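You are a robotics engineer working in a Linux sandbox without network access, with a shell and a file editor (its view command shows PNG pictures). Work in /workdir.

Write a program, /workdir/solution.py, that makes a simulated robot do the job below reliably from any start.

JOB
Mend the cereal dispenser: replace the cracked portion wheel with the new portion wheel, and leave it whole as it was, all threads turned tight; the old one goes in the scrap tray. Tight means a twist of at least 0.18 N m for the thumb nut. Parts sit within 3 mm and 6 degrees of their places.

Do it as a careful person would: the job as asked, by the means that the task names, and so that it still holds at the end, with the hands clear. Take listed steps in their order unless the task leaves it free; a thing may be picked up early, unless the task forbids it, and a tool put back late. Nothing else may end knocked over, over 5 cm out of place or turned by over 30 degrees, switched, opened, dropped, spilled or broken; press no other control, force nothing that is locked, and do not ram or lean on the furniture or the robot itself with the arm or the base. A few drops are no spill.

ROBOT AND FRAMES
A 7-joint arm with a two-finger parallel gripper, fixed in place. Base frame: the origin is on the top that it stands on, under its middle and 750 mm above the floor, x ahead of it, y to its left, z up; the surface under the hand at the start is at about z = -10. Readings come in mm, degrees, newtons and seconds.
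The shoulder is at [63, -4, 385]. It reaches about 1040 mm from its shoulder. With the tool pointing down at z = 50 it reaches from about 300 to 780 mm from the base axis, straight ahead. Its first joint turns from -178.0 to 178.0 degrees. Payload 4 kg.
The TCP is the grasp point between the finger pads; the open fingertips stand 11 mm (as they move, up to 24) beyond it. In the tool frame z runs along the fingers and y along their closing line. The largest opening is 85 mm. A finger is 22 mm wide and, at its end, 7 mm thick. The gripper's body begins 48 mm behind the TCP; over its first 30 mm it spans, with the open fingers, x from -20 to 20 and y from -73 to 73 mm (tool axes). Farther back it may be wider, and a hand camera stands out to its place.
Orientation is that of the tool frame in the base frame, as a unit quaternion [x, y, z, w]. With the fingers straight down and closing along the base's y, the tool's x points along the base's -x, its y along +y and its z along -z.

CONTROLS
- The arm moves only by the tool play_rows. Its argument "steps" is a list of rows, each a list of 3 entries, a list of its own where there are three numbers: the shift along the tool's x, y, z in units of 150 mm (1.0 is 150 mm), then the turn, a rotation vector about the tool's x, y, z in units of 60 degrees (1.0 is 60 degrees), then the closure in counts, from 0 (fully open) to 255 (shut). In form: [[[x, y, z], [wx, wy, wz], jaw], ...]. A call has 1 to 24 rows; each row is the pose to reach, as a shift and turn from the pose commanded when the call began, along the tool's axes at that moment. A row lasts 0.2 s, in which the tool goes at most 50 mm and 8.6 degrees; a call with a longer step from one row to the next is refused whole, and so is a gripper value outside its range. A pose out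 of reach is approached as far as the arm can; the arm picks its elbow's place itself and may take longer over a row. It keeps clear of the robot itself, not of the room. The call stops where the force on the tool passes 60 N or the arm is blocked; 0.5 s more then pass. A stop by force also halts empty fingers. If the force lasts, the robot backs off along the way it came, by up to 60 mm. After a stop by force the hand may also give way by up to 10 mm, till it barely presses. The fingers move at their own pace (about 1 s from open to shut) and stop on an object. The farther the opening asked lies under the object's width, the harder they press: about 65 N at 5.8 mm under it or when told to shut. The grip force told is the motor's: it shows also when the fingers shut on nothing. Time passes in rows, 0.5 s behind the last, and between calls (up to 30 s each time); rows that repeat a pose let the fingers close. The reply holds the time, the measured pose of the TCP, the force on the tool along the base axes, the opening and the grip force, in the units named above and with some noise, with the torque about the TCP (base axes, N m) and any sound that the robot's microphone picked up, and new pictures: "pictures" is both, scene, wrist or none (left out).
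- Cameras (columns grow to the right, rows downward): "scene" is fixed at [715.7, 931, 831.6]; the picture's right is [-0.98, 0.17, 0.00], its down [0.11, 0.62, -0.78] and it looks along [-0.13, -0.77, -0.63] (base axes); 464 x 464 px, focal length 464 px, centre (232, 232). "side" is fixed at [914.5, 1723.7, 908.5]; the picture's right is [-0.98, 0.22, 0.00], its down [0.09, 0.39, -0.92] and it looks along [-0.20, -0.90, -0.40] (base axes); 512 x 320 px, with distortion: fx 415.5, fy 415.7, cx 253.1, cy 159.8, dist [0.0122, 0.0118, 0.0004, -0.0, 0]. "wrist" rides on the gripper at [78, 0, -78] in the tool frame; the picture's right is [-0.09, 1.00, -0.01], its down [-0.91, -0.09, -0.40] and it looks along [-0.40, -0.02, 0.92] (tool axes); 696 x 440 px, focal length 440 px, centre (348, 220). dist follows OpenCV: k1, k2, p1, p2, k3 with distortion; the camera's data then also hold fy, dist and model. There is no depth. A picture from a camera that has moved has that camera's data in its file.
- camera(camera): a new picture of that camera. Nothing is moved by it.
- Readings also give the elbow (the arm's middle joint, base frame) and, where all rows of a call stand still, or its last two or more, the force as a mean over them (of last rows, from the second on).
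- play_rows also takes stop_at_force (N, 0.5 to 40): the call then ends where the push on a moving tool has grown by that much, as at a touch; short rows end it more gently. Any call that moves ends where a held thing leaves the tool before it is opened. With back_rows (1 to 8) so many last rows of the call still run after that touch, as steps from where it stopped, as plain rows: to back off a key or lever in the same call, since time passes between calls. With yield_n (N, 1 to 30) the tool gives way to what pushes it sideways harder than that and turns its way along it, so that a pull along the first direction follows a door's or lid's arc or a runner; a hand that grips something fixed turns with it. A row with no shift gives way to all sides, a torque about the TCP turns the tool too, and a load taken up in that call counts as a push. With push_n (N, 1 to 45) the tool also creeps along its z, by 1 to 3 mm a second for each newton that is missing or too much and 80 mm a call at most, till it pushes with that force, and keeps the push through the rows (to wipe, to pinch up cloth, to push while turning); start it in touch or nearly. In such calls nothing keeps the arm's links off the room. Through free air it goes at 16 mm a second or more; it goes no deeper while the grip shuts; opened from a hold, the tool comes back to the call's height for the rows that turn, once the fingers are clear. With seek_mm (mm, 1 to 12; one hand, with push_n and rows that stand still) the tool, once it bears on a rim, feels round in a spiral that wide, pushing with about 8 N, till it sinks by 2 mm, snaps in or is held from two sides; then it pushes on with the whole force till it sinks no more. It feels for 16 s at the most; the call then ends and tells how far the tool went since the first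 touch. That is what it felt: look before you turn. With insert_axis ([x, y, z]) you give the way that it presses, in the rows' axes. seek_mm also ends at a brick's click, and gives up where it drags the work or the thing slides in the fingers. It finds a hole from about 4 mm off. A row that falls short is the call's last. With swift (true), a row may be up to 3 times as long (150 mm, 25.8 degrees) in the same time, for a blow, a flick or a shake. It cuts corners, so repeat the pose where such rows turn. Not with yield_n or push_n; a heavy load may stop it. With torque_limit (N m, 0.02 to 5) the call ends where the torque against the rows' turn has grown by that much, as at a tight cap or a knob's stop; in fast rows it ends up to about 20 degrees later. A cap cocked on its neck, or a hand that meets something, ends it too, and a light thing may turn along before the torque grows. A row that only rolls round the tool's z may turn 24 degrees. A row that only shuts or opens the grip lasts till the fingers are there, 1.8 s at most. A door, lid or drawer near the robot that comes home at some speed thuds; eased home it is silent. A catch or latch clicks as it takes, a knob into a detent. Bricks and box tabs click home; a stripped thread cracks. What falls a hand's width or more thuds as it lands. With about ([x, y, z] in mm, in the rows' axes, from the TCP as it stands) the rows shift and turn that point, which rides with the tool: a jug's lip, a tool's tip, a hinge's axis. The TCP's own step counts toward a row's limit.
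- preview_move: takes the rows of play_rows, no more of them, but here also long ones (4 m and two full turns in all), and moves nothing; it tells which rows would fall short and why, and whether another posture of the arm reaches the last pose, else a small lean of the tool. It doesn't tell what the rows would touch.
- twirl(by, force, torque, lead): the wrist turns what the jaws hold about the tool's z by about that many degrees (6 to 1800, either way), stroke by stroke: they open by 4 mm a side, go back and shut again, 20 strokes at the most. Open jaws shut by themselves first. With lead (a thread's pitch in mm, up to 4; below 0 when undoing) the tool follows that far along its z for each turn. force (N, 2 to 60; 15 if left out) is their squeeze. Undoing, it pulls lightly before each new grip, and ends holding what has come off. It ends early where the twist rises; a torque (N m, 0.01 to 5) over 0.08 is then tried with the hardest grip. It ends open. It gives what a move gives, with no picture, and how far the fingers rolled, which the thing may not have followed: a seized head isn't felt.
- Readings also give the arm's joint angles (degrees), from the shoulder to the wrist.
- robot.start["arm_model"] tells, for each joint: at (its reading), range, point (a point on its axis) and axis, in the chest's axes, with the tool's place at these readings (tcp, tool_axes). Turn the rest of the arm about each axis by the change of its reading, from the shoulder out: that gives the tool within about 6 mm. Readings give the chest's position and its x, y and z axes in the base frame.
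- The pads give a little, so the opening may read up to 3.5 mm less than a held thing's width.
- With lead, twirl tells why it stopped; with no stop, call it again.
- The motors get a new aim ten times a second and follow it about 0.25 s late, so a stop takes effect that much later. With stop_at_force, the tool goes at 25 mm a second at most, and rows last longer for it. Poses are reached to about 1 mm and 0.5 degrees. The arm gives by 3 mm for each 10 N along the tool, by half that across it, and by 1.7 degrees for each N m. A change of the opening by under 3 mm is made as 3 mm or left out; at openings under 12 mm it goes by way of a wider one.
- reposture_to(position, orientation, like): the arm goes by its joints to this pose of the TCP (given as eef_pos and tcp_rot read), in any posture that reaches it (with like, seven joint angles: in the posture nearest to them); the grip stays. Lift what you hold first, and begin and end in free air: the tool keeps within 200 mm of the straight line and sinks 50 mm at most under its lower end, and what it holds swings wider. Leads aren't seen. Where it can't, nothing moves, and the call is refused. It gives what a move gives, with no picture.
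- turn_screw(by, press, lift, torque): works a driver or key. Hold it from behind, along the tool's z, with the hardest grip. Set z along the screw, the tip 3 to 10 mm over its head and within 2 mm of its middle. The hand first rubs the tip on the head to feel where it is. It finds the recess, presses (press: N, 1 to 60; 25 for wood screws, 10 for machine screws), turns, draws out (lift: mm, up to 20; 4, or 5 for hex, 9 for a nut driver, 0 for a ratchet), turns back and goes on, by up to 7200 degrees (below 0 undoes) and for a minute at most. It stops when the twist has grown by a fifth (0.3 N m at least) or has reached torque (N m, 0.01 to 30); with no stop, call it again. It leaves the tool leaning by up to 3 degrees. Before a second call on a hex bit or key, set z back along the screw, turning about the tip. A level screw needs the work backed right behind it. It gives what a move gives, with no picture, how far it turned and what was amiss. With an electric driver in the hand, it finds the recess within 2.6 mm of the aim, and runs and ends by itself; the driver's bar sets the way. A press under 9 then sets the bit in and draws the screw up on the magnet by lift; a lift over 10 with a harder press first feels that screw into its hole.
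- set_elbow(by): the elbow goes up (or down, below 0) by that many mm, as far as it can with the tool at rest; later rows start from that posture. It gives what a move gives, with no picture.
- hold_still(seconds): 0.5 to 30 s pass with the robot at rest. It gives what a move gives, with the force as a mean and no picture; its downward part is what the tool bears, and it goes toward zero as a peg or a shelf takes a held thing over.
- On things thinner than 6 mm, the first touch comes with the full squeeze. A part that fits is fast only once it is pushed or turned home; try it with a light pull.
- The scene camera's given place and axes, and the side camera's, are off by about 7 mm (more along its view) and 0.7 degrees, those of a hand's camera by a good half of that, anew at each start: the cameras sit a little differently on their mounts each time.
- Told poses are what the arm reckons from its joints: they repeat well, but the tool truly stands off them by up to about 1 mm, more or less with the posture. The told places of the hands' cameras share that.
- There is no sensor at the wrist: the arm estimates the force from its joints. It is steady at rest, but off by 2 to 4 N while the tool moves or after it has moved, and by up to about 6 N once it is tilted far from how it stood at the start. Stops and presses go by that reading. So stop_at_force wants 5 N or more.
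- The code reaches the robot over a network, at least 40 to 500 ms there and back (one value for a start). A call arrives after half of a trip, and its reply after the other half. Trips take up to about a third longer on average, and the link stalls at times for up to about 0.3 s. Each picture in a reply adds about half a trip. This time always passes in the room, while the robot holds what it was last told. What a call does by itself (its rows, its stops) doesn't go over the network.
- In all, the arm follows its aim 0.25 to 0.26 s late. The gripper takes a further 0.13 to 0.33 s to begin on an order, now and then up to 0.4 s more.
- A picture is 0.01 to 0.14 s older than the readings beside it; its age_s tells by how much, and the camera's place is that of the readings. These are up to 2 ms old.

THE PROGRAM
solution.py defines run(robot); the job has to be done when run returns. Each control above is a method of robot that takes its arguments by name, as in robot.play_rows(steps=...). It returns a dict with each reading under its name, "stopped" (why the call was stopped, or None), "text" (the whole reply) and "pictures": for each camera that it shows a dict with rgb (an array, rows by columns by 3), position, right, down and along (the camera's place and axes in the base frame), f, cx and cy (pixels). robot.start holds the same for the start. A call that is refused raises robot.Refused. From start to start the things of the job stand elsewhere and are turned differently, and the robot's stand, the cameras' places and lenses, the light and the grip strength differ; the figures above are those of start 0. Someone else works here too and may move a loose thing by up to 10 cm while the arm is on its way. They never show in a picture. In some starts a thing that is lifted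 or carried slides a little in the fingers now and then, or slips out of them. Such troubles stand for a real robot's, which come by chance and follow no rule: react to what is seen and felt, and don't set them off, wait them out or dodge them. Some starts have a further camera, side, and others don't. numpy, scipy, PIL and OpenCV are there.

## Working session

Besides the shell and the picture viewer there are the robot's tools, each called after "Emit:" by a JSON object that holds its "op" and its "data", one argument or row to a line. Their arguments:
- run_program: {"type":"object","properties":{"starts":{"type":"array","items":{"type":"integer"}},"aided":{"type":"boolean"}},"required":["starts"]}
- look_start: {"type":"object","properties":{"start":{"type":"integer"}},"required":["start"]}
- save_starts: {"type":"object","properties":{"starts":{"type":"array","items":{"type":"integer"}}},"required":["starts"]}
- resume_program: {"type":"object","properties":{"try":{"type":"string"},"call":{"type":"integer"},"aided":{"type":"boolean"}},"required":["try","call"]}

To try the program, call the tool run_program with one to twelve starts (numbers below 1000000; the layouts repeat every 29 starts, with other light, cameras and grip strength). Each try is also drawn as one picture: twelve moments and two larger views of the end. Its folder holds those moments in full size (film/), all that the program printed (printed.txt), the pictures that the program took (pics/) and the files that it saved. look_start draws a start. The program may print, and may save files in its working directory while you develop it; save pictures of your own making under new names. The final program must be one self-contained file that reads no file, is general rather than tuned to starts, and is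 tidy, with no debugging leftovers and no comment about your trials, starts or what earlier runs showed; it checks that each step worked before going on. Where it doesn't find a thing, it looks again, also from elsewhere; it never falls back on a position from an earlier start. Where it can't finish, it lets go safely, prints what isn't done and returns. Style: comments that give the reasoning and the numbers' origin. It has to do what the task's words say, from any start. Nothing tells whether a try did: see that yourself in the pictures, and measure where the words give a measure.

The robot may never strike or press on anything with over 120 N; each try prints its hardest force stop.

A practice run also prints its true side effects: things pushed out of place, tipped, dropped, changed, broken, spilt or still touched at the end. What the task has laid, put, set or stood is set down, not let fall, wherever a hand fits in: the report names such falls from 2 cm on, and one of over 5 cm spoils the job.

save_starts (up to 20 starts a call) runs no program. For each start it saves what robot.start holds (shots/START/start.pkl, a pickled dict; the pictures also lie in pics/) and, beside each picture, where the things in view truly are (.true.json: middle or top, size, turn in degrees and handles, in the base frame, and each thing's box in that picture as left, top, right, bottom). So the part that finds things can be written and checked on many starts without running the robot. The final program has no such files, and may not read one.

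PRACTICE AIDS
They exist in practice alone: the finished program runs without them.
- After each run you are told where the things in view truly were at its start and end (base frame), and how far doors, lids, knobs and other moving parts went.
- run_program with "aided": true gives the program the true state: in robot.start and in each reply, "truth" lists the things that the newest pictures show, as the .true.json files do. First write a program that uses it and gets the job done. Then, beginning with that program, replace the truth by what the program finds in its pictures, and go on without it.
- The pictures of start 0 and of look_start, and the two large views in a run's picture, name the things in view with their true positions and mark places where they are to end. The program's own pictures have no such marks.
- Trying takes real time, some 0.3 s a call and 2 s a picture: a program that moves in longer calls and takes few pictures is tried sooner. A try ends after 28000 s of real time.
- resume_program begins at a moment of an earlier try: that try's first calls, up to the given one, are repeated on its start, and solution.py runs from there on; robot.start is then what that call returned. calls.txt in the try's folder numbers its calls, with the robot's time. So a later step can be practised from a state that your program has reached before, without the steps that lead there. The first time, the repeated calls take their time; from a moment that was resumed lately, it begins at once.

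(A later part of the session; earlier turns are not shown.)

```bash
cd /workdir && cat src/30_view.py src/35_eye.py
```

```text
# ---------------------------------------------------------------- seeing

class View:
    """A picture together with the camera that took it."""

    def __init__(self, picture):
        axes = np.column_stack([picture["right"], picture["down"], picture["along"]])
        self.told = self.pose = frame(picture["position"], Rotation.from_matrix(axes).as_matrix())
        self.rgb = np.float32(picture["rgb"])
        self.focal = np.array([picture["f"], picture.get("fy", picture["f"])])
        self.centre = np.array([picture["cx"], picture["cy"]]) - 0.5  # counted from a pixel's middle
        self.bend = picture.get("dist", (0, 0))[:2]  # the further terms stay under a pixel
        self.open = np.ones(self.rgb.shape[:2], np.float32)
        self.channels = {}

    def channel(self, colour):
        if colour not in self.channels:
            self.channels[colour] = cv2.GaussianBlur(colour(self.rgb), (0, 0), 0.9)
        return self.channels[colour]

    def pixels(self, points, pose=None):
        seen = carried(inv(self.pose if pose is None else pose), points)
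        flat = seen[..., :2] / np.maximum(seen[..., 2:], 1e-3)
        spread = np.minimum((flat ** 2).sum(-1, keepdims=True), 1.5)
        return flat * (1 + self.bend[0] * spread + self.bend[1] * spread ** 2) * self.focal + self.centre

    def hide_fingers(self, tool, width):
        """Marks the pixels that the fingers cover: a pad 22 by 7 mm, and the wider link behind it."""
        cover = np.zeros(self.open.shape, np.uint8)
        tip = finger_tip(width)
        for side in (-1, 1):
            corners = np.array([(x, side * (width / 2 + y), tip + z) for x in (-12, 12)
                                for y, z in ((-0.8, 1.5), (9, 1.5), (20, -14), (24, -60), (-0.8, -60))])
            paint(cover, [cv2.convexHull(np.float32(self.pixels(carried(tool, corners))))[:, 0]])
        self.open = np.float32(1 - cover)

    def level(self, image, cells, z):
        """The image as it lies on the level z, at an array of x, y cells."""
        return sample(image, self.pixels(raised(cells, z)))


def sample(image, pixels):
    """The image's values at a two-dimensional array of pixels; 0 outside it."""
    pixels = np.float32(np.clip(pixels, -9, 9999))
    return cv2.remap(image, pixels[..., 0], pixels[..., 1], cv2.INTER_LINEAR)


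def dispenser_guesses(views):
    """Likely places of the dispenser in pictures from afar, the likeliest first.

    From the side it is a dark lid over an orange band over a white cup on a dark base.
    """
    places = grid((300, 0), 850, 10)
    places = places[(np.abs(norm(places - BASE, axis=-1) - 520) < 300) & (unit(places - BASE)[..., 0] > -0.25)]
    total = np.zeros(len(places))
    for view in views:
        rgb = cv2.GaussianBlur(view.rgb, (0, 0), 0.8) / np.median(view.rgb.reshape(-1, 3), axis=0)
        offset = view.pose[:2, 3] - places
        facing = np.degrees(np.arctan2(offset[:, 1], offset[:, 0]))[:, None]
        front, all_round = facing + np.linspace(-70, 70, 9), facing + np.arange(0, 360, 30)
        best = np.zeros(len(places))
        for scale in (0.88, 0.92, 0.96, 1.0, 1.04):  # covers the sizes and the table's height
            def ring(radius, z, angles):
                return view.level(rgb, places[:, None] + scale * radius * toward(angles), scale * z)
            band, cup = ring(63, 122, front), ring(64, 103, front)
            lid, base = ring(48, 234, all_round), ring(76, 88, front)
            bright = np.maximum(white(cup), 0.05)
            signs = (red(band) / (band.max(-1) + 0.1) / 0.4, (bright - base.max(-1)) / (bright + 0.2) / 0.5,
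                     (1 - lid.max(-1)) / 0.5, 1 - np.ptp(lid, axis=-1) / 0.3, 1 - red(cup) / bright)
            best = np.maximum(best, np.prod([np.clip(sign, 0, 1).mean(1) for sign in signs], axis=0))
        total += best
    guesses = []
    while len(guesses) < 4 and total.max() > 0:
        guesses.append(places[total.argmax()])
        total[norm(places - guesses[-1], axis=1) < 120] = 0
    return guesses


def robust_solution(misses, start, tolerance):
    """The unknowns that bring the misses (pixels) nearest to 0, ignoring those far over tolerance.

    The unknowns are counted in their expected spreads round 0. Neighbouring edge
    points err together, so each counts as if it were good to only 2 pixels.
    """
    unknowns, steps = np.array(start, float), np.eye(len(start))
    for _ in range(6):
        miss = misses(unknowns)
        slopes = np.array([misses(unknowns + 1e-3 * step) - miss for step in steps]) / 1e-3
        weighted = slopes / (1 + (miss / tolerance) ** 2) ** 2 / 2 ** 2
        unknowns -= np.linalg.solve(weighted @ slopes.T + steps, weighted @ miss + unknowns)
    return unknowns


class Match:
    """A part's outline in a view, and the strongest edge within reach pixels of each of its points."""

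    def __init__(self, view, part, pose, scale, reach):
        def project(points):
            return view.pixels(carried(pose, scale * points))
        points, along, out = part.shape.outline(carried(inv(pose), view.pose[:3, 3]) / scale)
        pixels = project(points)
        tangent = unit(project(points + 0.3 * along) - pixels)
        normal = tangent[:, ::-1] * (1, -1)
        normal *= np.sign((normal * (project(points + 0.3 * out) - pixels)).sum(1))[:, None]
        offsets = np.arange(-reach - 1, reach + 1.1, 0.5)
        line = pixels[:, None] + offsets[:, None] * normal[:, None]
        image = view.channel(part.colour)
        profile = sum(sample(image, line + aside * tangent[:, None]) for aside in (-2, 0, 2)) / 3
        free = sample(view.open, line) > 0.99
        fall = (profile[:, :-2] - profile[:, 2:]) * (free[:, :-2] & free[:, 2:])
        rows, peak = np.arange(len(fall)), fall[:, 1:-1].argmax(1) + 1
        before, top, after = (fall[rows, peak + i] for i in (-1, 0, 1))
        offset = offsets[peak + 1] + 0.25 * (before - after) / np.minimum(before - 2 * top + after, -1e-6)
        visible = free[:, np.abs(offsets) <= 2].all(1)
        found = visible & (top > 1.5) & (top >= before) & (top >= after) & (before * after > 0)
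        self.view, self.points, self.normal = view, points[found], normal[found]
        self.pixels = (pixels + offset[:, None] * normal)[found]
        self.visible = visible.mean()
        self.support = (found & (np.abs(offset) < 1.6)).sum() / max(part.shape.SHOWS * visible.sum(), 30)

    def misses(self, pose, scale, camera=None):
        pixels = self.view.pixels(carried(pose, scale * self.points), camera)
        return ((pixels - self.pixels) * self.normal).sum(1)


class Eye:
    """Finds the parts in the hand camera's pictures."""

    # How far a first guess may be off: mm along and degrees about the part's axes.
    STANDING, ROUGH, LOOSE = np.array([(8, 8, 0.6, 0.1, 0.1, 8), (15, 15, 15, 0, 0, 8), (5, 5, 5, 6, 6, 8)])
    # Between the pads a part can slide and swivel, but hardly move along their closing line.
    HELD = np.array((4, 0.3, 4, 0.5, 6, 6))
    # Edges of the background support an outline to about 0.3; those of the part itself to 0.7 or more.
    SURE, PLAIN, CERTAIN = 0.55, 0.7, 0.8
    GRAIN = 5.0  # grey levels by which a plain surface varies

    def __init__(self):
        self.scale, self.table = 0.98, -5.0  # the middles of their ranges, until they are measured
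        self.fault = np.eye(4)  # the camera's true place, counted from the one told

    def level(self, height):
        """The z of a nominal height over the table."""
        return self.table + self.scale * height

    def fit(self, view, part, pose, slack, pivot=None):
        """Draws a pose onto the edges in the view. Gives it with the share of the outline that fits.

        The slack is counted in the axes of pivot, by default those of the part's top.
        """
        if pivot is None:
            pivot = pose @ frame((0, 0, part.shape.height * self.scale))
        slack = np.r_[slack[:5], slack[5] if part.period else 0]

        def posed(unknowns):
            return nudged(pivot, unknowns * slack) @ inv(pivot) @ pose
        unknowns = np.zeros(6)
        widest = slack[0] * view.focal[0] / norm((pivot - view.pose)[:3, 3])
        for reach in np.rint(np.geomspace(max(widest, 6), 2.6, 5)):
            match = Match(view, part, posed(unknowns), self.scale, reach)
            unknowns = robust_solution(lambda u: match.misses(posed(u), self.scale), unknowns, reach / 2)
        match = Match(view, part, posed(unknowns), self.scale, 6)
        return posed(unknowns), match.support * min(match.visible / 0.3, 1)

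    def candidates(self, view, part, middle, z, reach):
        """Upright poses round middle at which the part's colour fills its shape best."""
        eye, level = view.pose[:3, 3], z + part.shape.level * self.scale
        margin = 2 * int(part.shape.radius / 2 + 15)
        cells = grid(middle, reach + margin, 2.0)
        image = view.level(view.channel(part.colour), cells, level)
        seen = view.level(view.open, cells, level) > 0.99
        if not seen.any():
            return []
        image[~seen] = np.median(image[seen])

        def score(yaw):
            """A correlation from -1 to 1, so that a pale part counts as much as bold clutter."""
            def project(points):
                ray = carried(upright(middle, z, yaw), self.scale * points) - eye
                return (eye[:2] + ray[:, :2] * (level - eye[2]) / ray[:, 2:] - middle[:2] + margin) / 2.0
            pattern = part.shape.pattern(project, margin + 1) / 2
            mean, square = (cv2.filter2D(image ** power, -1, np.abs(pattern)) for power in (1, 2))
            return cv2.filter2D(image, -1, pattern) / np.sqrt(square - mean ** 2 + self.GRAIN ** 2)
        yaws = np.arange(0, max(part.period, 1), 7.5)
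        scores = [score(yaw) for yaw in yaws]
        best, turned = np.max(scores, axis=0), yaws[np.argmax(scores, axis=0)]
        best[(norm(cells - middle[:2], axis=-1) > reach) | (best < cv2.dilate(best, np.ones((15, 15))))] = 0
        peaks = [np.unravel_index(i, best.shape) for i in np.argsort(-best, axis=None)[:40]]
        return [upright(cells[i], z, turned[i]) for i in peaks if best[i] > max(0.1, 0.4 * best.max())]

    def find(self, view, part, middle, z, reach, slack=STANDING, least=SURE, possible=lambda pose: True):
        """The part's pose if it shows within reach of middle with its foot near z, else None."""
        best = None
        levels = z + slack[2] * np.array((0, -1.5, 1.5) if slack[2] > 10 else (0,))
        for pose in chain.from_iterable(self.candidates(view, part, middle, level, reach) for level in levels):
            pose, support = self.fit(view, part, pose, slack)
            if support > least and possible(pose):
                best, least = pose, support
            if least > self.CERTAIN:
                break
        self.last = least
        return best

    def calibrate(self, sightings):
        """Measures the camera's fault, the table's height and the dispenser's scale.

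        They are what makes seated parts, seen from several sides, come out at the same place.
        sightings holds (part, view, pose found in it). Gives the parts' poses, or None if they don't agree.
        """
        parts = list(dict.fromkeys(part for part, _, _ in sightings))
        firsts = {part: pose for part, _, pose in sightings}

        def unpack(unknowns):
            # The spreads of the fault follow the task's figures for a hand camera.
            fault = nudged(np.eye(4), unknowns[:6] * (3.5, 3.5, 8, 0.35, 0.35, 0.35))
            table, scale = -5 + 6 * unknowns[6], 0.98 + 0.04 * unknowns[7]
            poses = {part: upright(firsts[part][:2, 3] + 30 * own[:2], table + scale * part.seat,
                                   yaw_of(firsts[part]) + 10 * own[2] * bool(part.period))
                     for part, own in zip(parts, unknowns[8:].reshape(-1, 3))}
            return fault, table, scale, poses

        def misses(unknowns):
            fault, _, scale, poses = unpack(unknowns)
            return np.concatenate([match.misses(poses[part], scale, match.view.told @ fault)
                                   for part, match in matches])
        unknowns = np.zeros(8 + 3 * len(parts))
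        matches = [(part, Match(view, part, pose, self.scale, 3)) for part, view, pose in sightings]
        for tolerance in (40, 8, 2):
            unknowns = robust_solution(misses, unknowns, tolerance)
        for reach in (4, 2, 0):
            self.fault, self.table, self.scale, poses = unpack(unknowns)
            for _, view, _ in sightings:
                view.pose = view.told @ self.fault
            if reach:
                matches = [(part, Match(view, part, poses[part], self.scale, reach)) for part, view, _ in sightings]
                unknowns = robust_solution(misses, unknowns, reach / 2)
        supports = [Match(view, part, poses[part], self.scale, 6).support for part, view, _ in sightings]
        trace("calibrate", np.array(supports))
        return poses if np.median(supports) > self.SURE else None
```

```bash
cd /workdir && cat src/40_arm.py src/50_table.py
```

```text
# ---------------------------------------------------------------- the arm

# From robot.start["arm_model"]: the first joint's axis, the shoulder's height, the wrist's centre
# behind the TCP, and how near and far it can be from the shoulder (243 and 735, less a reserve).
BASE, SHOULDER_Z, WRIST, NEAREST, FARTHEST = np.array([60.0, 0.0]), 385.0, 309.5, 256.0, 724.0
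WIDEST = 85.0


class Trouble(Exception):
    """A step has not worked out."""


def finger_tip(width):
    """How far the tips stand beyond the TCP: they swing on 57 mm links, from 11 mm open to 24 shut."""
    return np.sqrt(57 ** 2 - (width / 2 - 5.5) ** 2) - 32.7


def wrist_of(tool):
    """The wrist's centre, counted from the shoulder."""
    return tool[:3, 3] - WRIST * tool[:3, 2] - (*BASE, SHOULDER_Z)


def in_reach(tool):
    return NEAREST <= norm(wrist_of(tool)) <= FARTHEST


def drawn_in(tool):
    """The pose, shifted on its level as far as it takes to come within reach."""
    wrist = wrist_of(tool)
    out = norm(wrist[:2])
    allowed = np.clip(out, NEAREST + 1, np.sqrt((FARTHEST - 1) ** 2 - wrist[2] ** 2))
    return shifted(tool, *(wrist[:2] * (allowed / out - 1)))


def ducked(tool):
    """The pose, lowered if it is too far out to be reached at its height."""
    wrist = wrist_of(tool)
    return shifted(tool, z=min(np.sqrt(max(FARTHEST ** 2 - wrist[:2] @ wrist[:2], 0)) - wrist[2], 0))


def bearing(place):
    return heading(place[:2] - BASE)


def twist_of(tool):
    """The tool's heading against the arm's, which is about the last joint's angle."""
    return wrapped(yaw_of(tool) - bearing(tool[:2, 3]))


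def sweep(start, end, start_twist, step=45.0):
    """Poses from start to end, one for each row.

    They go round the base, as the arm can't pass close by it, and never take the
    last joint through its end.
    """
    def terms(tool, twist):
        lean = turn_of(tool @ inv(pointing_down((0, 0), 0, yaw_of(tool))))
        return np.array([norm(tool[:2, 3] - BASE), bearing(tool[:2, 3]), tool[2, 3], twist, *lean])
    first, last = terms(start, start_twist), terms(end, twist_of(end))
    change = last - first
    length = norm([change[0], np.radians(change[1]) * max(first[0], last[0]), change[2]])
    count = int(max(length / step, norm([change[1] + change[3], *change[4:]]) / 7.8)) + 1
    poses = []
    for radius, angle, z, twist, *lean in np.linspace(first, last, count + 1)[1:]:
        rotation = turn(lean) @ pointing_down((0, 0), 0, angle + twist)[:3, :3]
        poses.append(ducked(frame((*(BASE + radius * toward(angle)), z), rotation)))
    return poses


class Arm:
    """Moves by poses in the base frame.

    The arm misses its aim by a millimetre or so, and that drifts only over seconds. So all
    rows are counted from the measured pose, which takes most of it out of short moves.
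    """

    def __init__(self, robot):
        self.robot, self.opening = robot, WIDEST
        self.note(robot.start)

    def note(self, reply):
        self.reply, self.width = reply, reply["width"]
        self.pose = frame(reply["eef_pos"], Rotation.from_quat(reply["tcp_rot"]).as_matrix())
        joint = reply["joint angles"][6]
        self.twist = joint + wrapped(twist_of(self.pose) - joint)

    def order(self, control, **arguments):
        try:
            self.note(control(**arguments))
        except self.robot.Refused as refusal:
            raise Trouble(f"a move was refused ({refusal})") from refusal

    def send(self, changes, **options):
        """One call of rows, each a shift and a turn in the tool's axes. True if it ran to its end."""
        jaw = int(np.clip(round(255 * (1 - self.opening / WIDEST)), 0, 255))
        steps = [[list(row[:3] / 150), list(row[3:] / 60), jaw] for row in np.array(changes, float)]
        self.order(self.robot.play_rows, steps=steps, **options)
        return not self.reply["stopped"] and "out of reach" not in self.reply["text"]

    def follow(self, poses, **options):
        """Plays a row for each pose, or several where the step is too long for one."""
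        rows = []
        for start, end in zip([self.pose] + poses, poses):
            step = change_of(start, end)
            count = int(max(norm(step[:3]) / 48, norm(step[3:]) / 8.2)) + 1
            rows += [nudged(start, step * (i + 1) / count) for i in range(count)]
        return all(self.send([change_of(self.pose, row) for row in rows[first:first + 21]], **options)
                   for first in range(0, len(rows), 21))  # 21 rows turn by less than half a turn

    def go(self, *stations, step=44.0):
        """Moves through free air."""
        poses, twist = [self.pose], self.twist
        for station in stations:
            poses += sweep(poses[-1], station, twist, step)
            twist = twist_of(station)
        if not self.follow(poses[1:] + poses[-1:]):
            raise Trouble("the arm did not arrive: " + (self.reply["stopped"] or "out of reach"))

    def feel(self, tool, force=7.0):
        """Moves straight up or down to a pose. False if it meets something before.

        The force is the least that stands clear of the 2 to 4 N by which the arm's estimate wanders.
        """
        way = self.pose[2, 3] - tool[2, 3]
        heights = np.linspace(way, 0, int(abs(way) / 4.5) + 2)[1:]
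        return self.follow([shifted(tool, z=z) for z in heights], stop_at_force=force)

    def roll(self, degrees, lead, rate, **options):
        """Turns about the tool's z by rate degrees a row and advances by lead mm a turn."""
        shares = np.linspace(0, 1, int(np.ceil(abs(degrees) / rate)) + 1)[1:, None]
        return self.send(shares * (0, 0, lead * degrees / 360, 0, 0, degrees), **options)

    def grip(self, opening):
        self.opening = opening
        self.send([np.zeros(6)])

    def release(self, opening):
        """Eases the squeeze off before opening, as a light part jumps when it is let go at once."""
        for stage in (self.width - 0.5, self.width + 3, opening):
            self.grip(stage)

    def cramped(self):
        """Whether the upper arm leans back or the wrist has turned over, as it can close to the base."""
        _, shoulder, _, _, forearm, wrist, _ = self.reply["joint angles"]
        return shoulder < 0 or wrist < 0 or abs(forearm) > 85

    def unfold(self):
        """Goes high up into the plain posture, in which the hand can turn far either way."""
        self.follow(sweep(self.pose, shifted(self.pose, z=max(400 - self.pose[2, 3], 0)), self.twist))
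        angle, twist = bearing(self.pose[:, 3]), float(np.clip(self.twist, -110, 110))
        out = np.clip(norm(self.pose[:2, 3] - BASE), 380, 560)
        tool = pointing_down(BASE + out * toward(angle), 430, angle + twist)
        if self.cramped():
            self.order(self.robot.reposture_to, position=list(tool[:3, 3]), like=[angle, 20, 0, 80, 0, 80, twist],
                       orientation=list(Rotation.from_matrix(tool[:3, :3]).as_quat()))
        else:
            self.go(tool)


# ---------------------------------------------------------------- the table

class Table:
    """A map of the table: where its top has been seen bare, and how high the rest can be at most."""

    CELL = 5.0
    TALLEST = 265.0  # the leaflet's height, which is assumed wherever nothing better is known

    def __init__(self, z, axis, views):
        self.z, self.axis, self.tray = z, axis, None
        self.cells = grid(BASE, 950, self.CELL)
        self.heights = np.full(self.cells.shape[:2], self.TALLEST)
        beside = np.abs(self.distance(axis) - 180) < 50
        colours = np.vstack([view.level(view.rgb, self.cells, z)[beside & self.in_sight(view)] for view in views])
        self.hue = np.median(self.hue_of(colours), axis=0)
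        for view in views:
            self.add(view)

    @staticmethod
    def hue_of(rgb):
        return np.diff(np.log(rgb + 8), axis=-1)

    def ground(self, place):
        """The level on which a thing at that place stands; the tray's floor is 5 mm thick."""
        return self.z + 5 * (self.tray is not None and norm(place - self.tray) < 70)

    def distance(self, place):
        return norm(self.cells - place[:2], axis=-1)

    def at(self, layer, places):
        cell = np.rint((places[..., :2] - self.cells[0, 0]) / self.CELL)
        column, row = np.moveaxis(np.clip(cell, 0, len(layer) - 1).astype(int), -1, 0)
        return layer[row, column]

    def in_sight(self, view):
        """The cells that the view shows, unless the dispenser could be in the way."""
        cover = np.zeros(view.open.shape, np.uint8)
        body = np.vstack([raised(self.axis + arc(radius), self.z + z) for radius, z in ((105, 0), (105, 92), (68, 240))])
        if (carried(inv(view.pose), body)[:, 2] > 0).all():
            paint(cover, [cv2.convexHull(np.float32(view.pixels(body)))[:, 0]])
        return (view.level(view.open * (1 - cover), self.cells, self.z) > 0.99) & (self.distance(view.pose[:, 3]) < 650)

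    def bare_in(self, view):
        """The cells that look like the bare top: smooth, of its hue, and not overexposed.

        The leaflet's blank panels can look the same, so only the largest such patch counts.
        """
        rgb = cv2.GaussianBlur(view.rgb, (0, 0), 1.6)
        rough = cv2.morphologyEx(np.log(rgb + 8), cv2.MORPH_GRADIENT, np.ones((7, 7))).mean(-1)
        plain = (rough < 0.07) & (norm(self.hue_of(rgb) - self.hue, axis=-1) < 0.08) & (rgb.mean(-1) < 245)
        plain = (view.level(np.float32(plain), self.cells, self.z) > 0.99) & self.in_sight(view)
        plain = cv2.morphologyEx(np.uint8(plain), cv2.MORPH_OPEN, np.ones((3, 3)))
        _, patches = cv2.connectedComponents(plain, connectivity=4)
        sizes = np.bincount(patches.ravel(), plain.ravel())
        return (sizes >= max(sizes.max(), (200 / self.CELL) ** 2))[patches]

    def add(self, view):
        """Lowers the heights under every line of sight that ends on the bare top."""
        bare, eye = self.bare_in(view), view.pose[:3, 3]
        for height in np.arange(0, min(self.TALLEST, eye[2] - self.z - 30), 20):
            ends = eye[:2] + (self.cells - eye[:2]) / (1 - height / (eye[2] - self.z))
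            self.heights[self.at(bare, ends) & (self.heights > height)] = height

    def room(self, height):
        """How far each cell is from anything over that height, and from the table's edge."""
        low = self.heights <= height
        # Other tables stand close by; only the top that the dispenser stands on counts.
        _, patches = cv2.connectedComponents(np.uint8(low | (self.distance(self.axis) < 150)), connectivity=4)
        low &= patches == self.at(patches, self.axis)
        return self.CELL * cv2.distanceTransform(np.uint8(low), cv2.DIST_L2, 5)

    def tray_in(self, view):
        """The middle of the scrap tray, a red square of 135 to 155 mm with a rim 30 mm high, or None."""
        cells = grid(view.pose[:2, 3], 600, 2.5)
        ruddy = np.float32(view.channel(red) / (10 - view.channel(dark)) > 0.4)
        for loop in outlines(ruddy):  # the gaps that a wheel in it leaves are filled
            paint(ruddy, [cv2.convexHull(loop)[:, 0]])
        covered = np.minimum(*(view.level(ruddy, cells, self.z + z) for z in (0, 28))) > 0.5
        unseen = np.minimum(*(view.level(view.open, cells, self.z + z) for z in (0, 28))) < 0.99
        unseen = cv2.dilate(np.uint8(unseen), np.ones((5, 5)))
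        for loop in outlines(covered):
            middle, sides, _ = cv2.minAreaRect(loop)
            whole = unseen[loop[:, 0, 1], loop[:, 0, 0]].mean() < 0.2
            square = cv2.contourArea(loop) > 0.87 * np.prod(sides)
            if whole and square and all(120 < 2.5 * side < 175 for side in sides):
                return cells[0, 0] + 2.5 * np.array(middle)
        return None
```

```bash
cd /workdir && cat src/60_hand.py
```

```text
# ---------------------------------------------------------------- handling parts

def underside():
    """Points on the hand's underside in the tool's axes, with 12 mm to spare all round."""
    blocks = (((-23, 23), (-48, 48), 24),  # fingertips, opened for the widest part
              ((-32, 32), (-70, 70), -10),  # their links
              ((-57, 57), (-85, 85), -48),  # the body
              ((57, 117), (-60, 60), -58))  # the camera
    return np.array([(x, y, z) for xs, ys, z in blocks for x in np.linspace(*xs, 6) for y in np.linspace(*ys, 9)])


class Hand:
    """Looks for parts, takes them, carries them, and sets them on the table or on their seats."""

    UNDERSIDE = underside()
    SPINDLE, POSTS, CORNERS = 173.0, 126.0, 112.0  # the bare dispenser's heights, and its base's half diagonal
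    GAP = 22.0  # how much wider than a part the fingers open
    TWIST = 135.0  # the last joint ends at 178 degrees; the elbow's swing can take up the rest

    def __init__(self, robot, parts):
        self.robot, self.parts = robot, parts
        self.arm, self.eye = Arm(robot), Eye()
        self.mount = inv(self.arm.pose) @ View(robot.start["pictures"]["wrist"]).told
        self.table = None
        self.berths = {}  # the middle, radius and top that parts will have on the table
        self.held = self.hold = None  # the part in the fingers, and its pose in the tool's axes

    # ---- looking

    def look(self):
        view = View(self.robot.camera(camera="wrist")["pictures"]["wrist"])
        view.pose = view.told @ self.eye.fault
        view.hide_fingers(self.arm.pose, self.arm.width)
        return view

    def look_at(self, place, z, distance, twist=None, lean=0.0):
        """A view with that point in its middle, or as near to it as the arm's reach allows."""
        angle = bearing(place)
        twist = np.clip(self.arm.twist, -110, 110) if twist is None else twist
        rotation = turn((*(lean * toward(angle)), 0)) @ pointing_down((0, 0), 0, angle + twist)[:3, :3]
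        sight = rotation @ (self.mount[:3, 3] + distance * self.mount[:3, 2])
        self.arm.opening = WIDEST
        self.travel(drawn_in(frame(raised(place, z) - sight, rotation)))
        return self.look()

    def search(self, near):
        """Views of the table: of a place from two sides, then of all of it within reach, the nearest first."""
        side = 1 if self.arm.twist > 0 else -1
        places = [BASE + out * toward(angle) for out, step in ((330, 35), (600, 21)) for angle in range(-105, 106, step)]
        places.sort(key=lambda place: norm(place - near))
        for place, twist in [(near, 90 * side)] + [(place, -90 * side) for place in (near, *places)]:
            if place is near or self.table.room(0)[self.table.distance(place) < 150].any():
                view = self.look_at(place, self.eye.table, 440, twist)
                self.table.add(view)
                yield view, place

    def seated(self, part):
        return part is not self.held and part.pose is not None and part.pose[2, 3] > self.eye.table + 60

    def spot(self, part, view, middle, reach, least=Eye.PLAIN):
        """Notes the part's pose if the view shows it: standing at a free place, on its seat, or lying askew."""
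        def free(pose):
            return all(norm(pose[:2, 3] - other) > 0.7 * radius + 10 for other, radius, _ in self.standing(part))

        def at_home(pose):
            return norm((pose - part.home)[:3, 3]) < part.shape.radius
        eye, axis, ground = self.eye, self.table.axis, self.table.ground(middle)
        pose = eye.find(view, part, middle, ground, reach, Eye.STANDING, least, free)
        if pose is None and norm(middle - axis) < reach + part.shape.radius:
            pose = eye.find(view, part, axis, part.home[2, 3], part.shape.radius, Eye.LOOSE, least, at_home)
        if pose is None:
            pose = eye.find(view, part, middle, ground + 8, reach, 2 * Eye.LOOSE, Eye.CERTAIN, free)
        if pose is not None:
            self.note(part, pose)
        return pose is not None

    @staticmethod
    def note(part, pose):
        """Of the turns at which the part looks the same, this keeps the one that it had."""
        if part.pose is not None:
            change = wrapped(yaw_of(pose) - yaw_of(part.pose))
            real = wrapped(change, part.period) if part.period else 0
            pose = pose @ upright((0, 0), 0, real - change)
        part.pose = pose

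    def locate(self, part, near):
        """Searches till the part shows, and shows again at that place from closer by and from another side."""
        for view, place in self.search(near):
            if self.spot(part, view, place, 260):
                place, z = part.pose[:2, 3], part.pose[2, 3]
                if self.spot(part, self.look_at(place, z, 300, 0), place, 20):
                    return
                part.pose = None
        raise Trouble(f"the {part.name} is nowhere to be seen")

    # ---- keeping clear

    def standing(self, apart_from):
        """The middle, radius and top of the dispenser's fixed pieces and of the parts."""
        scale = self.eye.scale
        things = [(self.table.axis, scale * self.CORNERS, self.eye.level(self.POSTS)),
                  (self.table.axis, 20, self.eye.level(self.SPINDLE))]
        return things + [(part.pose[:2, 3], scale * part.shape.radius, part.pose[2, 3] + scale * part.shape.height)
                         for part in self.parts if part.pose is not None and part is not apart_from]

    def overlap(self, points, apart_from):
        """How deep each of the points lies in whatever may stand at its place."""
        tops = self.eye.table + self.table.at(self.table.heights, points)
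        tops[norm(points[:, :2] - self.table.axis, axis=1) < self.CORNERS + 25] = self.eye.table
        for middle, radius, top in self.standing(apart_from):
            tops[(norm(points[:, :2] - middle, axis=1) < radius) & (tops < top)] = top
        return tops - points[:, 2]

    def awkwardness(self, tool, part):
        """A cost for working on a part with the tool there: reach counts most, then room for the hand."""
        reached = in_reach(tool) and in_reach(shifted(tool, z=70))
        twist = abs(twist_of(tool))
        crowding = np.maximum(self.overlap(carried(tool, self.UNDERSIDE), part), 0).mean()
        return 1e4 * (not reached) + 1e3 * (twist > self.TWIST) + 20 * crowding + 0.05 * twist

    def travel(self, tool):
        """Goes to a pose: straight up, across over all that stands on the way, and straight down.

        Below the height that is known to be clear, the hand feels its way.
        """
        if self.table is None:
            self.arm.go(tool)
            return
        if self.arm.cramped() and tool[2, 3] + norm((tool - self.arm.pose)[:2, 3]) > 200:
            self.arm.unfold()
        start, points = self.arm.pose, self.UNDERSIDE
        if self.held:  # the part may slide down as far as the fingertips
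            radius = self.eye.scale * self.held.shape.radius + 12
            foot = np.vstack([arc(share * radius) for share in (0.1, 0.4, 0.7, 1)])
            points = np.vstack([points, carried(self.hold, raised(foot, -self.held.depth))])
        way = [start] + sweep(start, tool, self.arm.twist, 15)
        clear = [pose[2, 3] + self.overlap(carried(pose, points), self.held).max() for pose in way]

        def above(pose, z):
            return shifted(pose, z=max(z - pose[2, 3], 0))
        first, last, low = above(start, max(clear) + 12), above(tool, max(clear) + 12), above(tool, clear[-1] + 3)
        self.arm.go(first, first, last, last, low)  # a repeated pose keeps the arm from cutting the corner
        if low[2, 3] > tool[2, 3] and not (self.arm.feel(tool) or self.arm.feel(tool)):
            trace("met", tool, self.arm.pose)

    def reserve(self, part):
        """Picks a place on the bare table for the part, close to the dispenser and with room for the hand.

        It is best well inside the arm's reach, so that the part stays there if someone moves it.
        """
        table, scale = self.table, self.eye.scale
        self.berths.pop(part, None)
        room, headroom = table.room(0), table.room(80)
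        for middle, extent, top in self.standing(part) + list(self.berths.values()):
            room = np.minimum(room, table.distance(middle) - extent)
            if top > self.eye.table + 80:
                headroom = np.minimum(headroom, table.distance(middle) - extent)
        radius, out = max(scale * part.shape.radius, 35), np.abs(table.distance(BASE) - 490)
        cost = table.distance(table.axis)
        for want, weight, most in ((radius + 28 - room, 12, 18), (115 - headroom, 5, 45), (out - 120, 4, 90)):
            cost += np.where(want > most, np.inf, weight * np.maximum(want, 0))
        if np.isinf(cost.min()):
            return False
        self.berths[part] = (table.cells.reshape(-1, 2)[cost.argmin()], radius, self.eye.level(part.shape.height))
        return True

    # ---- taking

    def grasps(self, part):
        """The poses, in the part's axes, from which the tool can grip it, each with a cost of its own.

        Leaning about the closing line brings parts at the edge of the workspace within reach.
        """
        scale = self.eye.scale
        for yaw in np.arange(22.5, 360, 45) if part.period == 45 else np.arange(0, 360, 15):
            # A keyed part's tab, along its y, has to be in the camera's sight.
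            blind = part.period == 360 and abs(wrapped(yaw - 90)) > 65
            for aside in {-scale * part.wall, scale * part.wall}:
                for lean in (0, -10, 10, -20, 20):
                    tips = scale * part.shape.height - part.depth + 11 * np.sin(np.radians(abs(lean)))
                    grasp = nudged(pointing_down((0, 0), tips, yaw), (0, aside, 0, 0, lean, 0))
                    yield grasp @ frame((0, 0, -finger_tip(scale * part.width))), 30 * blind + 10 * abs(lean)

    def best_grasp(self, part):
        places = [part.pose] if part.home is None else [part.pose, part.home]
        return min(self.grasps(part), key=lambda choice: choice[1] + sum(
            self.awkwardness(place @ choice[0], part) for place in places))[0]

    def straddle(self, part, tool):
        """Lowers the open fingers round the part. False if they land on something."""
        self.arm.go(shifted(tool, z=part.depth + 8), step=20)
        return self.arm.feel(tool) or self.arm.feel(tool) or self.arm.pose[2, 3] < tool[2, 3] + 3

    def strayed(self, part):
        """Looks how far the part is from where it was thought to be: mm, or half the degrees. None if unseen."""
        expected = part.pose
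        if self.seated(part):
            return 0.0
        if not self.spot(part, self.look(), expected[:2, 3], 110, Eye.SURE):
            return None
        change = change_of(expected, part.pose)
        return max(norm(change[:3]), norm(change[3:]) / 2)

    def approach(self, part):
        """Brings the open fingers round the part, following it if it is moved meanwhile."""
        for _ in range(6):
            grasp = self.best_grasp(part)
            self.arm.opening = self.eye.scale * part.width + self.GAP
            hover = shifted(part.pose @ grasp, z=part.depth + 40)
            self.travel(hover)
            if self.arm.pose[2, 3] > hover[2, 3] + 10:
                break
            strayed = self.strayed(part)
            trace("hover", part, strayed, self.eye.last)
            if strayed is None:
                self.locate(part, part.pose[:2, 3])
            elif strayed < 8:
                down = self.straddle(part, part.pose @ grasp)
                # In the hand's shadow the part may not show; the opening will tell whether it is there.
                if (self.strayed(part) or 0) < 5 and down:
                    return
                self.arm.go(hover, step=20)
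        part.pose = None
        raise Trouble(f"the fingers do not get round the {part.name}")

    def close_on(self, part):
        self.arm.grip(0)
        self.held, self.hold = part, inv(self.arm.pose) @ part.pose
        self.hold[1, 3] = np.sign(self.hold[1, 3]) * self.eye.scale * part.wall  # the pads centre what they grip
        self.check_grip()

    def gripping(self):
        """The opening reads up to 3.5 mm under a part's width, and under 2 mm with nothing in it."""
        return (self.held is not None and self.arm.reply["grasp_force"] > 4 and self.arm.width > 2
                and abs(self.arm.width - self.eye.scale * self.held.width) < 4)

    def check_grip(self):
        if not self.gripping():
            raise Trouble(f"the {self.held.name} is not between the fingers")

    def take(self, part):
        self.approach(part)
        seated = self.seated(part)
        self.close_on(part)
        trace("gripped", part, self.arm.pose @ self.hold)
        self.lift(part.entry + 6 if seated else 8)

    def lift(self, by):
        tool = shifted(self.arm.pose, z=by)
        for _ in range(2):
            self.arm.feel(tool, 25)
            self.check_grip()
            if self.arm.pose[2, 3] > tool[2, 3] - 4:
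                return
        raise Trouble(f"the {self.held.name} does not come free")

    def measure_hold(self):
        """Sees how the part sits in the fingers now, as it may have slid."""
        view, tool = self.look(), self.arm.pose
        pads = tool @ frame((0, 0, finger_tip(self.arm.width) - self.held.depth / 2))
        guesses = [nudged(pads, (0, 0, slide, 0, swivel, 0)) @ inv(pads) @ tool @ self.hold
                   for slide in range(0, self.held.depth, 6) for swivel in (0, -12, 12)]
        fits = [self.eye.fit(view, self.held, guess, Eye.HELD, pads) for guess in guesses]
        best = max(support for _, support in fits)
        pose, support = next(fit for fit in fits if fit[1] > best - 0.08)  # the least change that fits as well
        trace("hold", self.held, tool @ self.hold, pose, support)
        if support > Eye.SURE:
            self.hold = inv(tool) @ pose

    # ---- setting down

    def foot(self):
        return (self.arm.pose @ self.hold)[2, 3]

    def lower(self, goal):
        """Lowers the part till it bears on something, 4 mm past the goal at most. Gives its height over the goal."""
        tool, z = goal @ inv(self.hold), goal[2, 3]
        for _ in range(4):
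            before = self.foot()
            free = self.arm.feel(shifted(tool, z=z - 4 - (tool @ self.hold)[2, 3]))
            tool = self.arm.pose
            self.check_grip()
            # A stop in mid-air may be the estimate's noise; a real one comes again at the same height.
            if free or self.foot() < z + 2.5 or before - self.foot() < 1.5:
                break
        return self.foot() - z

    def let_go(self, pose):
        part, self.held = self.held, None
        part.pose = pose
        self.arm.release(self.eye.scale * part.width + self.GAP)
        self.arm.go(shifted(self.arm.pose, z=part.depth + 40), step=20)

    def set_down(self, place):
        """Stands the part at a place on the table or in the tray."""
        part, z = self.held, self.table.ground(place)
        tool = min((upright(place, z, yaw) @ inv(self.hold) for yaw in range(0, 360, 10)),
                   key=lambda tool: self.awkwardness(tool, part))
        self.travel(shifted(tool, z=60))  # over a wheel's height, in case one has been moved here
        self.check_grip()
        if self.lower(tool @ self.hold) > 5:
            self.measure_hold()
        if self.foot() > z + 10:
            self.table.heights[self.table.distance(place) < part.shape.radius] = 60
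            raise Trouble(f"something is in the way of the {part.name}")
        pose = self.arm.pose @ self.hold
        trace("down", part, pose, z)
        self.let_go(upright(pose[:2, 3], z, yaw_of(pose)))

    def park(self):
        if not self.reserve(self.held):
            raise Trouble(f"there is no room on the table for the {self.held.name}")
        self.set_down(self.berths.pop(self.held)[0])

    def offer(self, goal, rest):
        """Lowers the part over the goal till it stops at most rest mm above it; one try for each value taken.

        Where it catches on a rim, it is lifted, measured again and tried a little to one side.
        """
        part = self.held
        entry = self.eye.scale * part.entry
        self.travel(shifted(goal, z=entry + 20) @ inv(self.hold))
        asides = [(0, 0), (0, 0), *(1.1 * toward(np.arange(6) * 60)), *(2.2 * toward(np.arange(6) * 60 + 30))]
        for count, aside in enumerate(asides):
            self.check_grip()
            if count % 4 < 2:
                self.measure_hold()
            swivel = (0, 0, 2, -2)[count % 4] * (part.period == 360)
            aim = shifted(goal @ upright((0, 0), 0, swivel), *aside)
            self.arm.go(shifted(aim, z=entry + 6) @ inv(self.hold), step=20)
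            left = self.lower(aim)
            trace("offer", part, count, left, self.arm.pose @ self.hold)
            if left > rest and count % 4 == 1:
                self.measure_hold()
            if self.foot() < goal[2, 3] + rest:
                yield
            self.lift(goal[2, 3] + entry + 20 - self.foot())
        raise Trouble(f"the {part.name} does not go onto its seat")

    def seat(self):
        """Puts the part on its seat and sees that it sits there after the fingers have left."""
        part = self.held
        next(self.offer(part.home, 3.0))
        self.let_go(part.home)
        self.check_seat(part)

    def check_seat(self, part):
        """Sees that the part sits within the job's 3 mm and 6 degrees, from here or else from two more sides."""
        further = (self.look_at(self.table.axis, part.home[2, 3] + part.shape.level, 230, twist) for twist in (70, -70))
        for view in chain([self.look()], further):
            pose, support = self.eye.fit(view, part, part.home, Eye.LOOSE)
            trace("seated", part, part.home, pose, support)
            aside, above = norm((pose - part.home)[:2, 3]), (pose - part.home)[2, 3]
            if support > Eye.SURE and max(aside, above) < 2.8 and tilt_of(pose) < 5:
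                return
        part.pose = None
        raise Trouble(f"the {part.name} does not sit right")

    def recover(self):
        """Gets the hand free and empty after a mishap. What it still holds is set on the table if it comes free."""
        part = self.held
        for _ in range(3):
            if not self.gripping():
                break
            over_dispenser = norm((self.arm.pose @ self.hold)[:2, 3] - self.table.axis) < self.CORNERS
            with suppress(Trouble):
                self.lift(max(self.eye.level(part.seat + part.entry) - self.foot(), 0) * over_dispenser + 10)
                self.park()
        if self.gripping():  # it is never let go in the air
            self.arm.feel(shifted(self.arm.pose, z=self.eye.table - self.foot()))
        if self.held:
            self.held = part.pose = None
            self.arm.release(min(self.arm.width + 12, WIDEST))
        self.arm.feel(ducked(shifted(self.arm.pose, z=50)), 25)
```

```bash
cd /workdir && cat src/70_job.py; cat dev/harness.py
```

```text
# ---------------------------------------------------------------- the thumb nut

class Thread:
    """Runs the thumb nut off and on with strokes of the wrist."""

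    PITCH = 1.25  # M8, as measured from the nut's rise
    LENGTH = 8.0  # how far the nut runs on it
    # Five and a half of its eight lobes: pads that slip all the way end on crests, which shows in the opening.
    STROKE = 247.5
    STROKES = 16  # it takes about nine
    CREST = 0.6  # the opening is 1.6 mm wider over two crests than between them, and is good to 0.3
    # The nut needs 0.18 N m. The torque estimate is good to about 0.25 N m, hence the margin.
    TIGHT = 0.55

    def __init__(self, hand, nut):
        self.hand, self.arm, self.nut = hand, hand.arm, nut

    def tool(self, z, twist):
        axis = self.hand.table.axis
        return pointing_down(axis, z, bearing(axis) + twist)

    def regrip(self, z, twist, squeeze):
        """Opens, swings the hand to about that twist by whole lobes, and squeezes by so many mm.

        Gives the torque that is read with the fingers free.
        """
        arm, width = self.arm, self.hand.eye.scale * self.nut.width
        swing = self.nut.period * round((arm.twist - twist) / self.nut.period)
        end = self.tool(z, arm.twist - swing)
        arm.grip(width + 10)
        if swing:
            arm.roll(swing, 0, 23)
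        arm.go(end)
        slack = arm.reply["torque"][2]
        arm.grip(width - squeeze)
        self.hand.check_grip()
        return slack

    def holds(self):
        """Whether the nut is on its thread: then it does not follow a pull of about 10 N."""
        arm, start = self.arm, self.arm.pose[2, 3]
        for pull in range(3):
            arm.go(shifted(arm.pose, z=3 if pull else 6), step=3)
            self.hand.check_grip()
            trace("pull", arm.pose[2, 3] - start, arm.reply["force"])
            if arm.pose[2, 3] > start + 2.5 or arm.reply["force"][2] < -6:
                break
        return arm.pose[2, 3] <= start + 2.5

    def undo(self):
        """Grips the nut where it sits on the spindle, unscrews it and lifts it off."""
        hand, arm, nut = self.hand, self.arm, self.nut
        z, home = ((pose @ next(hand.grasps(nut))[0])[2, 3] for pose in (nut.pose, nut.home))
        flats = yaw_of(nut.pose) + nut.period / 2 - bearing(hand.table.axis)
        first = wrapped(flats + self.STROKE / 2, nut.period) - self.STROKE / 2
        arm.opening = hand.eye.scale * nut.width + hand.GAP
        hand.travel(self.tool(z + 50, first))
        if not hand.straddle(nut, self.tool(z, first)):
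            raise Trouble("the fingers do not get round the thumb nut")
        hand.close_on(nut)
        for _ in range(self.STROKES):
            arm.roll(-self.STROKE, self.PITCH, 23)
            if not self.holds():
                arm.grip(0)
                hand.lift(10)
                return
            z = min(z + self.PITCH * self.STROKE / 360, home + self.LENGTH)
            self.regrip(z, first, 3)
        raise Trouble("the thumb nut does not come off")

    def do_up(self):
        """Starts the held nut on its thread, runs it down and tightens it."""
        hand, arm, nut = self.hand, self.arm, self.nut
        goal = upright(hand.table.axis, nut.home[2, 3], yaw_of(self.tool(0, self.STROKE / 2) @ hand.hold))
        for _ in hand.offer(goal, 12):
            z = arm.pose[2, 3]
            arm.go(shifted(arm.pose, z=-1))
            arm.roll(self.STROKE, self.PITCH, 23)
            if self.holds():
                break
        lowest, flats, turned = z - self.LENGTH, arm.width, self.STROKE
        for _ in range(self.STROKES):
            z = max(z - self.PITCH * turned / 360, lowest)
            self.regrip(z, self.STROKE / 2, 3)
            before = arm.twist
            free = arm.roll(self.STROKE, self.PITCH, 23, torque_limit=0.5) and arm.width < flats + self.CREST
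            turned = before - arm.twist
            trace("stroke", free, turned, arm.reply["torque"], arm.reply["force"], arm.width)
            if not free and self.tighten(max(z - self.PITCH * turned / 360, lowest)):
                hand.let_go(nut.home)
                hand.check_seat(nut)
                return
        raise Trouble("the thumb nut does not get tight")

    def tighten(self, z):
        """Turns on in small steps with the hardest grip. True once the nut resists enough.

        A weak grip gives before TIGHT is reached, and the lobes force the pads apart. That
        takes 0.3 N m or more as well: 35 N or more on lobes that stand 9 mm apart.
        """
        arm = self.arm
        slack, narrowest, twist = self.regrip(z, 40, WIDEST), arm.width, 0.0
        for _ in range(60):  # two lobes
            arm.roll(1.5 if twist < self.TIGHT / 2 else 0.75, self.PITCH, 0.75)  # 1.5 degrees add up to 0.7 N m
            twist, narrowest = arm.reply["torque"][2] - slack, min(narrowest, arm.width)
            trace("tighten", twist, arm.twist, arm.width)
            if twist > self.TIGHT or (twist > self.TIGHT / 2 and arm.width > narrowest + self.CREST):
                return True
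        return False


# ---------------------------------------------------------------- the job

class Repair:
    def __init__(self, robot):
        self.robot = robot
        *parts, self.cup = make_parts()
        self.lid, self.hopper, self.nut, self.stirrer, self.baffle, self.old, self.new = parts
        self.hand = Hand(robot, parts)
        self.arm, self.eye = self.hand.arm, self.hand.eye
        self.thread = Thread(self.hand, self.nut)
        self.sightings = []

    def walk_round(self, part, place, z, far):
        """Views of a seated part from three sides and from above. Notes where it is found in them."""
        side, views = 1 if self.arm.twist > 0 else -1, []
        for twist, lean, distance in ((90, 20, far), (0, 0, far - 30), (-90, 20, far), (-30, -20, far)):
            views.append(self.hand.look_at(place, z + part.shape.level, distance, side * twist, side * lean))
            if part.home is None:
                pose = self.eye.find(views[-1], part, place, z, 60, Eye.ROUGH)
            else:
                pose, self.eye.last = self.eye.fit(views[-1], part, part.home, Eye.STANDING / 2)
            trace("walk", part, pose, self.eye.last)
            if pose is not None:
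                self.sightings.append((part, views[-1], pose))
        return views

    def find_dispenser(self):
        """Finds the lid, first where the room's cameras suggest. Gives the views taken of it."""
        afar = [View(picture) for name, picture in self.robot.start["pictures"].items() if name != "wrist"]
        all_round = [BASE + out * toward(angle) for out in (430, 620) for angle in range(-100, 101, 25)]
        z = self.eye.level(self.lid.seat)
        for guess in dispenser_guesses(afar) + all_round:
            view = self.hand.look_at(guess, z, 310, 110 if self.arm.twist > 0 else -110)
            pose = self.eye.find(view, self.lid, guess, z, 160, Eye.ROUGH)
            trace("guess", guess, pose, self.eye.last)
            if pose is None:
                continue
            self.sightings = [(self.lid, view, pose)]
            views = [view] + self.walk_round(self.lid, pose[:2, 3], z, 220)
            poses = len(self.sightings) >= 4 and self.eye.calibrate(self.sightings)
            if poses:
                return poses[self.lid][:2, 3], views
        raise Trouble("the dispenser is nowhere to be seen")

    def centre_on(self, axis):
        """Takes a newly measured axis and new heights for the seats and for the parts on them."""
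        self.hand.table.axis, self.hand.table.z = axis, self.eye.table
        for part in self.hand.parts:
            seated = part is not self.new and (part.pose is None or self.hand.seated(part))
            known = part.pose if seated else part.home
            part.home = upright(axis, self.eye.level(part.seat), 0 if known is None else yaw_of(known))
            if seated:
                part.pose = part.home
        trace("centre", axis, self.eye.scale, self.eye.table, self.eye.fault)

    def survey(self):
        """Measures the dispenser, maps the table, and sees that the new wheel and the tray are there."""
        hand = self.hand
        self.arm.unfold()
        axis, views = self.find_dispenser()
        side = 1 if self.arm.twist > 0 else -1
        views.append(hand.look_at(axis, self.eye.level(self.lid.seat), 310, 110 * side))
        for way in (side, -side):
            angle = bearing(axis) - 20 * way
            self.arm.go(drawn_in(pointing_down(BASE + 470 * toward(angle), 450, angle + 70 * way)))
            views.append(hand.look())
        for view in views:
            view.pose = view.told @ self.eye.fault
        hand.table = Table(self.eye.table, axis, views)
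        self.centre_on(axis)
        if not any(hand.spot(self.new, view, axis, 450) for view in views[::-1]):
            hand.locate(self.new, axis)
        self.find_tray(axis, views[::-1])
        for _ in chain([None], hand.search(axis)):  # more of the table is looked at until there is room
            hand.berths.clear()
            if all(hand.reserve(part) for part in (self.hopper, self.baffle, self.lid, self.stirrer, self.nut)):
                break
        else:
            raise Trouble("there is no room on the table for the parts")
        trace("survey", self.new.pose, hand.table.tray, hand.table.heights)

    def find_tray(self, near, views=()):
        """Notes where the tray is now. Gives the view that shows it."""
        for view in chain(views, (view for view, _ in self.hand.search(near))):
            middle = self.hand.table.tray_in(view)
            if middle is not None:
                self.hand.table.tray = middle
                return view
        raise Trouble("the scrap tray is nowhere to be seen")

    def measure(self, part, *others):
        """Measures the axis anew on a part that has come to light, and how the others are turned."""
        views = self.walk_round(part, self.hand.table.axis, self.eye.level(part.seat), 230)
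        poses = sum(seen is part for seen, _, _ in self.sightings) >= 2 and self.eye.calibrate(self.sightings)
        if not poses:
            raise Trouble(f"the {part.name} can't be made out")
        part.pose = poses[part]
        self.centre_on(poses.get(self.cup, poses[self.lid])[:2, 3])
        for view in views:
            self.hand.table.add(view)
        for other in others:
            poses = (self.eye.find(view, other, self.hand.table.axis, other.home[2, 3], 10) for view in views)
            yaws = np.array([yaw_of(pose) for pose in poses if pose is not None])
            trace("yaws", other, yaws)
            if len(yaws):
                yaw = heading(toward(yaws * 360 / other.period).sum(0)) * other.period / 360
                other.pose = other.home = upright(self.hand.table.axis, other.home[2, 3], yaw)

    def fetch(self, part):
        if part.pose is None:
            self.hand.locate(part, self.arm.pose[:2, 3])
        if part is self.nut and self.hand.seated(part):
            self.thread.undo()
        else:
            self.hand.take(part)

    def take_off(self, part):
        self.fetch(part)
        self.hand.park()

    def put_on(self, part):
        self.fetch(part)
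        if part is self.nut:
            self.thread.do_up()
        else:
            self.hand.seat()

    def note_inside(self):
        """Sees how the parts under the hopper are turned, so that they can go back as they were."""
        self.baffle.home = None
        self.measure(self.baffle, self.nut, self.stirrer)
        self.cup.home = upright(self.hand.table.axis, self.eye.level(self.cup.seat), yaw_of(self.baffle.home))

    def note_cup(self):
        """Measures the cup, whose two posts take the baffle plate's tab, and the old wheel in it."""
        self.measure(self.cup, self.old)
        self.baffle.home[:3, :3] = self.cup.pose[:3, :3]
        self.new.home = self.old.home

    def scrapped(self):
        """Looks whether the old wheel is in the tray; either may have been moved."""
        hand, table = self.hand, self.hand.table
        closer = (hand.look_at(table.tray, table.z, 300, twist) for twist in (0, 90))
        views = chain([self.find_tray(table.tray)], closer)
        seen = any(hand.spot(self.old, view, table.tray, 35, Eye.SURE) for view in views)
        return seen and norm(self.old.pose[:2, 3] - table.tray) < 35 and tilt_of(self.old.pose) < 6

    def scrap(self):
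        self.find_tray(self.hand.table.tray)
        self.fetch(self.old)
        self.hand.set_down(self.hand.table.tray)
        if not self.scrapped():
            raise Trouble("the cracked wheel is not in the tray")

    def check_scrap(self):
        if not self.scrapped():
            self.scrap()

    def steps(self):
        """The job's steps in their order, each with its name."""
        outer, inner = [self.lid, self.hopper], [self.nut, self.stirrer, self.baffle]
        return [("find the dispenser, the new wheel and the tray", self.survey),
                *[(f"take off the {part.name}", partial(self.take_off, part)) for part in outer],
                ("note how the inner parts sit", self.note_inside),
                *[(f"take off the {part.name}", partial(self.take_off, part)) for part in inner],
                ("note how the old wheel sits", self.note_cup),
                ("scrap the cracked wheel", self.scrap),
                *[(f"put on the {part.name}", partial(self.put_on, part)) for part in [*outer, *inner, self.new][::-1]],
                ("see that the cracked wheel is still in the tray", self.check_scrap)]

    def persist(self, step):
        """Does a step, and begins it again after a mishap."""
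        for _ in range(4):
            try:
                return step()
            except Trouble as trouble:
                print(f"{str(trouble)[:60]}; trying again")
                trace("trouble", str(trouble))
                self.hand.recover()
        return step()


def run(robot):
    repair = Repair(robot)
    steps = repair.steps()
    try:
        while steps:
            repair.persist(steps[0][1])
            del steps[0]
        print("The dispenser is mended.")
    except Trouble as trouble:
        print(f"Giving up, as {trouble}. Not done: " + "; ".join(name for name, _ in steps[:1]))
        repair.hand.recover()


# ---- development harness
import pickle, traceback, time as _time
np.set_printoptions(suppress=True, precision=2, linewidth=170)
class _Tap:
    def __init__(s, robot):
        s._r = robot; s.start = robot.start; s.Refused = robot.Refused; s.log = [('start', {}, robot.start)]
        s.truth = {t['name']: t for t in robot.start.get('truth', [])}
    def __getattr__(s, name):
        def call(**kw):
            r = getattr(s._r, name)(**kw)
            s.log.append((name, kw, r))
            s.truth.update({t['name']: t for t in r.get('truth', []) or []})
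            for line in r['text'].split('\n'):
                if line.startswith(('sound', 'heard')) or 'out of reach' in line: print('   [%d] %s' % (len(s.log) - 1, line[:200]))
            if r['stopped'] and 'grew' not in r['stopped'] and 'stop_at_force' not in kw: print('   [%d] t=%.0f STOP %s' % (len(s.log) - 1, r['time'], r['stopped'][:90]))
            return r
        return call
_run = run
TRACE = []; DATA = True
def trace(*a):
    TRACE.append((len(TAP.log) - 1,) + tuple(x.name if isinstance(x, Part) else np.array(x) if isinstance(x, np.ndarray) else x for x in a))
def dbg(*a):
    print('   [%d] t=%.0f' % (len(TAP.log) - 1, TAP.log[-1][2].get('time', -1)), *a)
def run(robot):
    global TAP
    TAP = _Tap(robot); t0 = _time.time()
    try:
        _run(TAP)
    except Exception:
        print('CRASH', traceback.format_exc().strip().split('\n')[-1][:120]); open('crash.txt', 'w').write(traceback.format_exc())
    print('real %.0f s, cpu %.0f, calls %d' % (_time.time() - t0, _time.process_time(), len(TAP.log) - 1)); pickle.dump(TRACE, open('trace.pkl', 'wb'))
    log = []
    for n, kw, r in TAP.log:
        r = dict(r); r['pictures'] = {k: {a: b for a, b in p.items() if a != 'rgb'} for k, p in (r.get('pictures') or {}).items()}
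        log.append((n, kw, r))
    pickle.dump(log, open('log.pkl', 'wb'))
```

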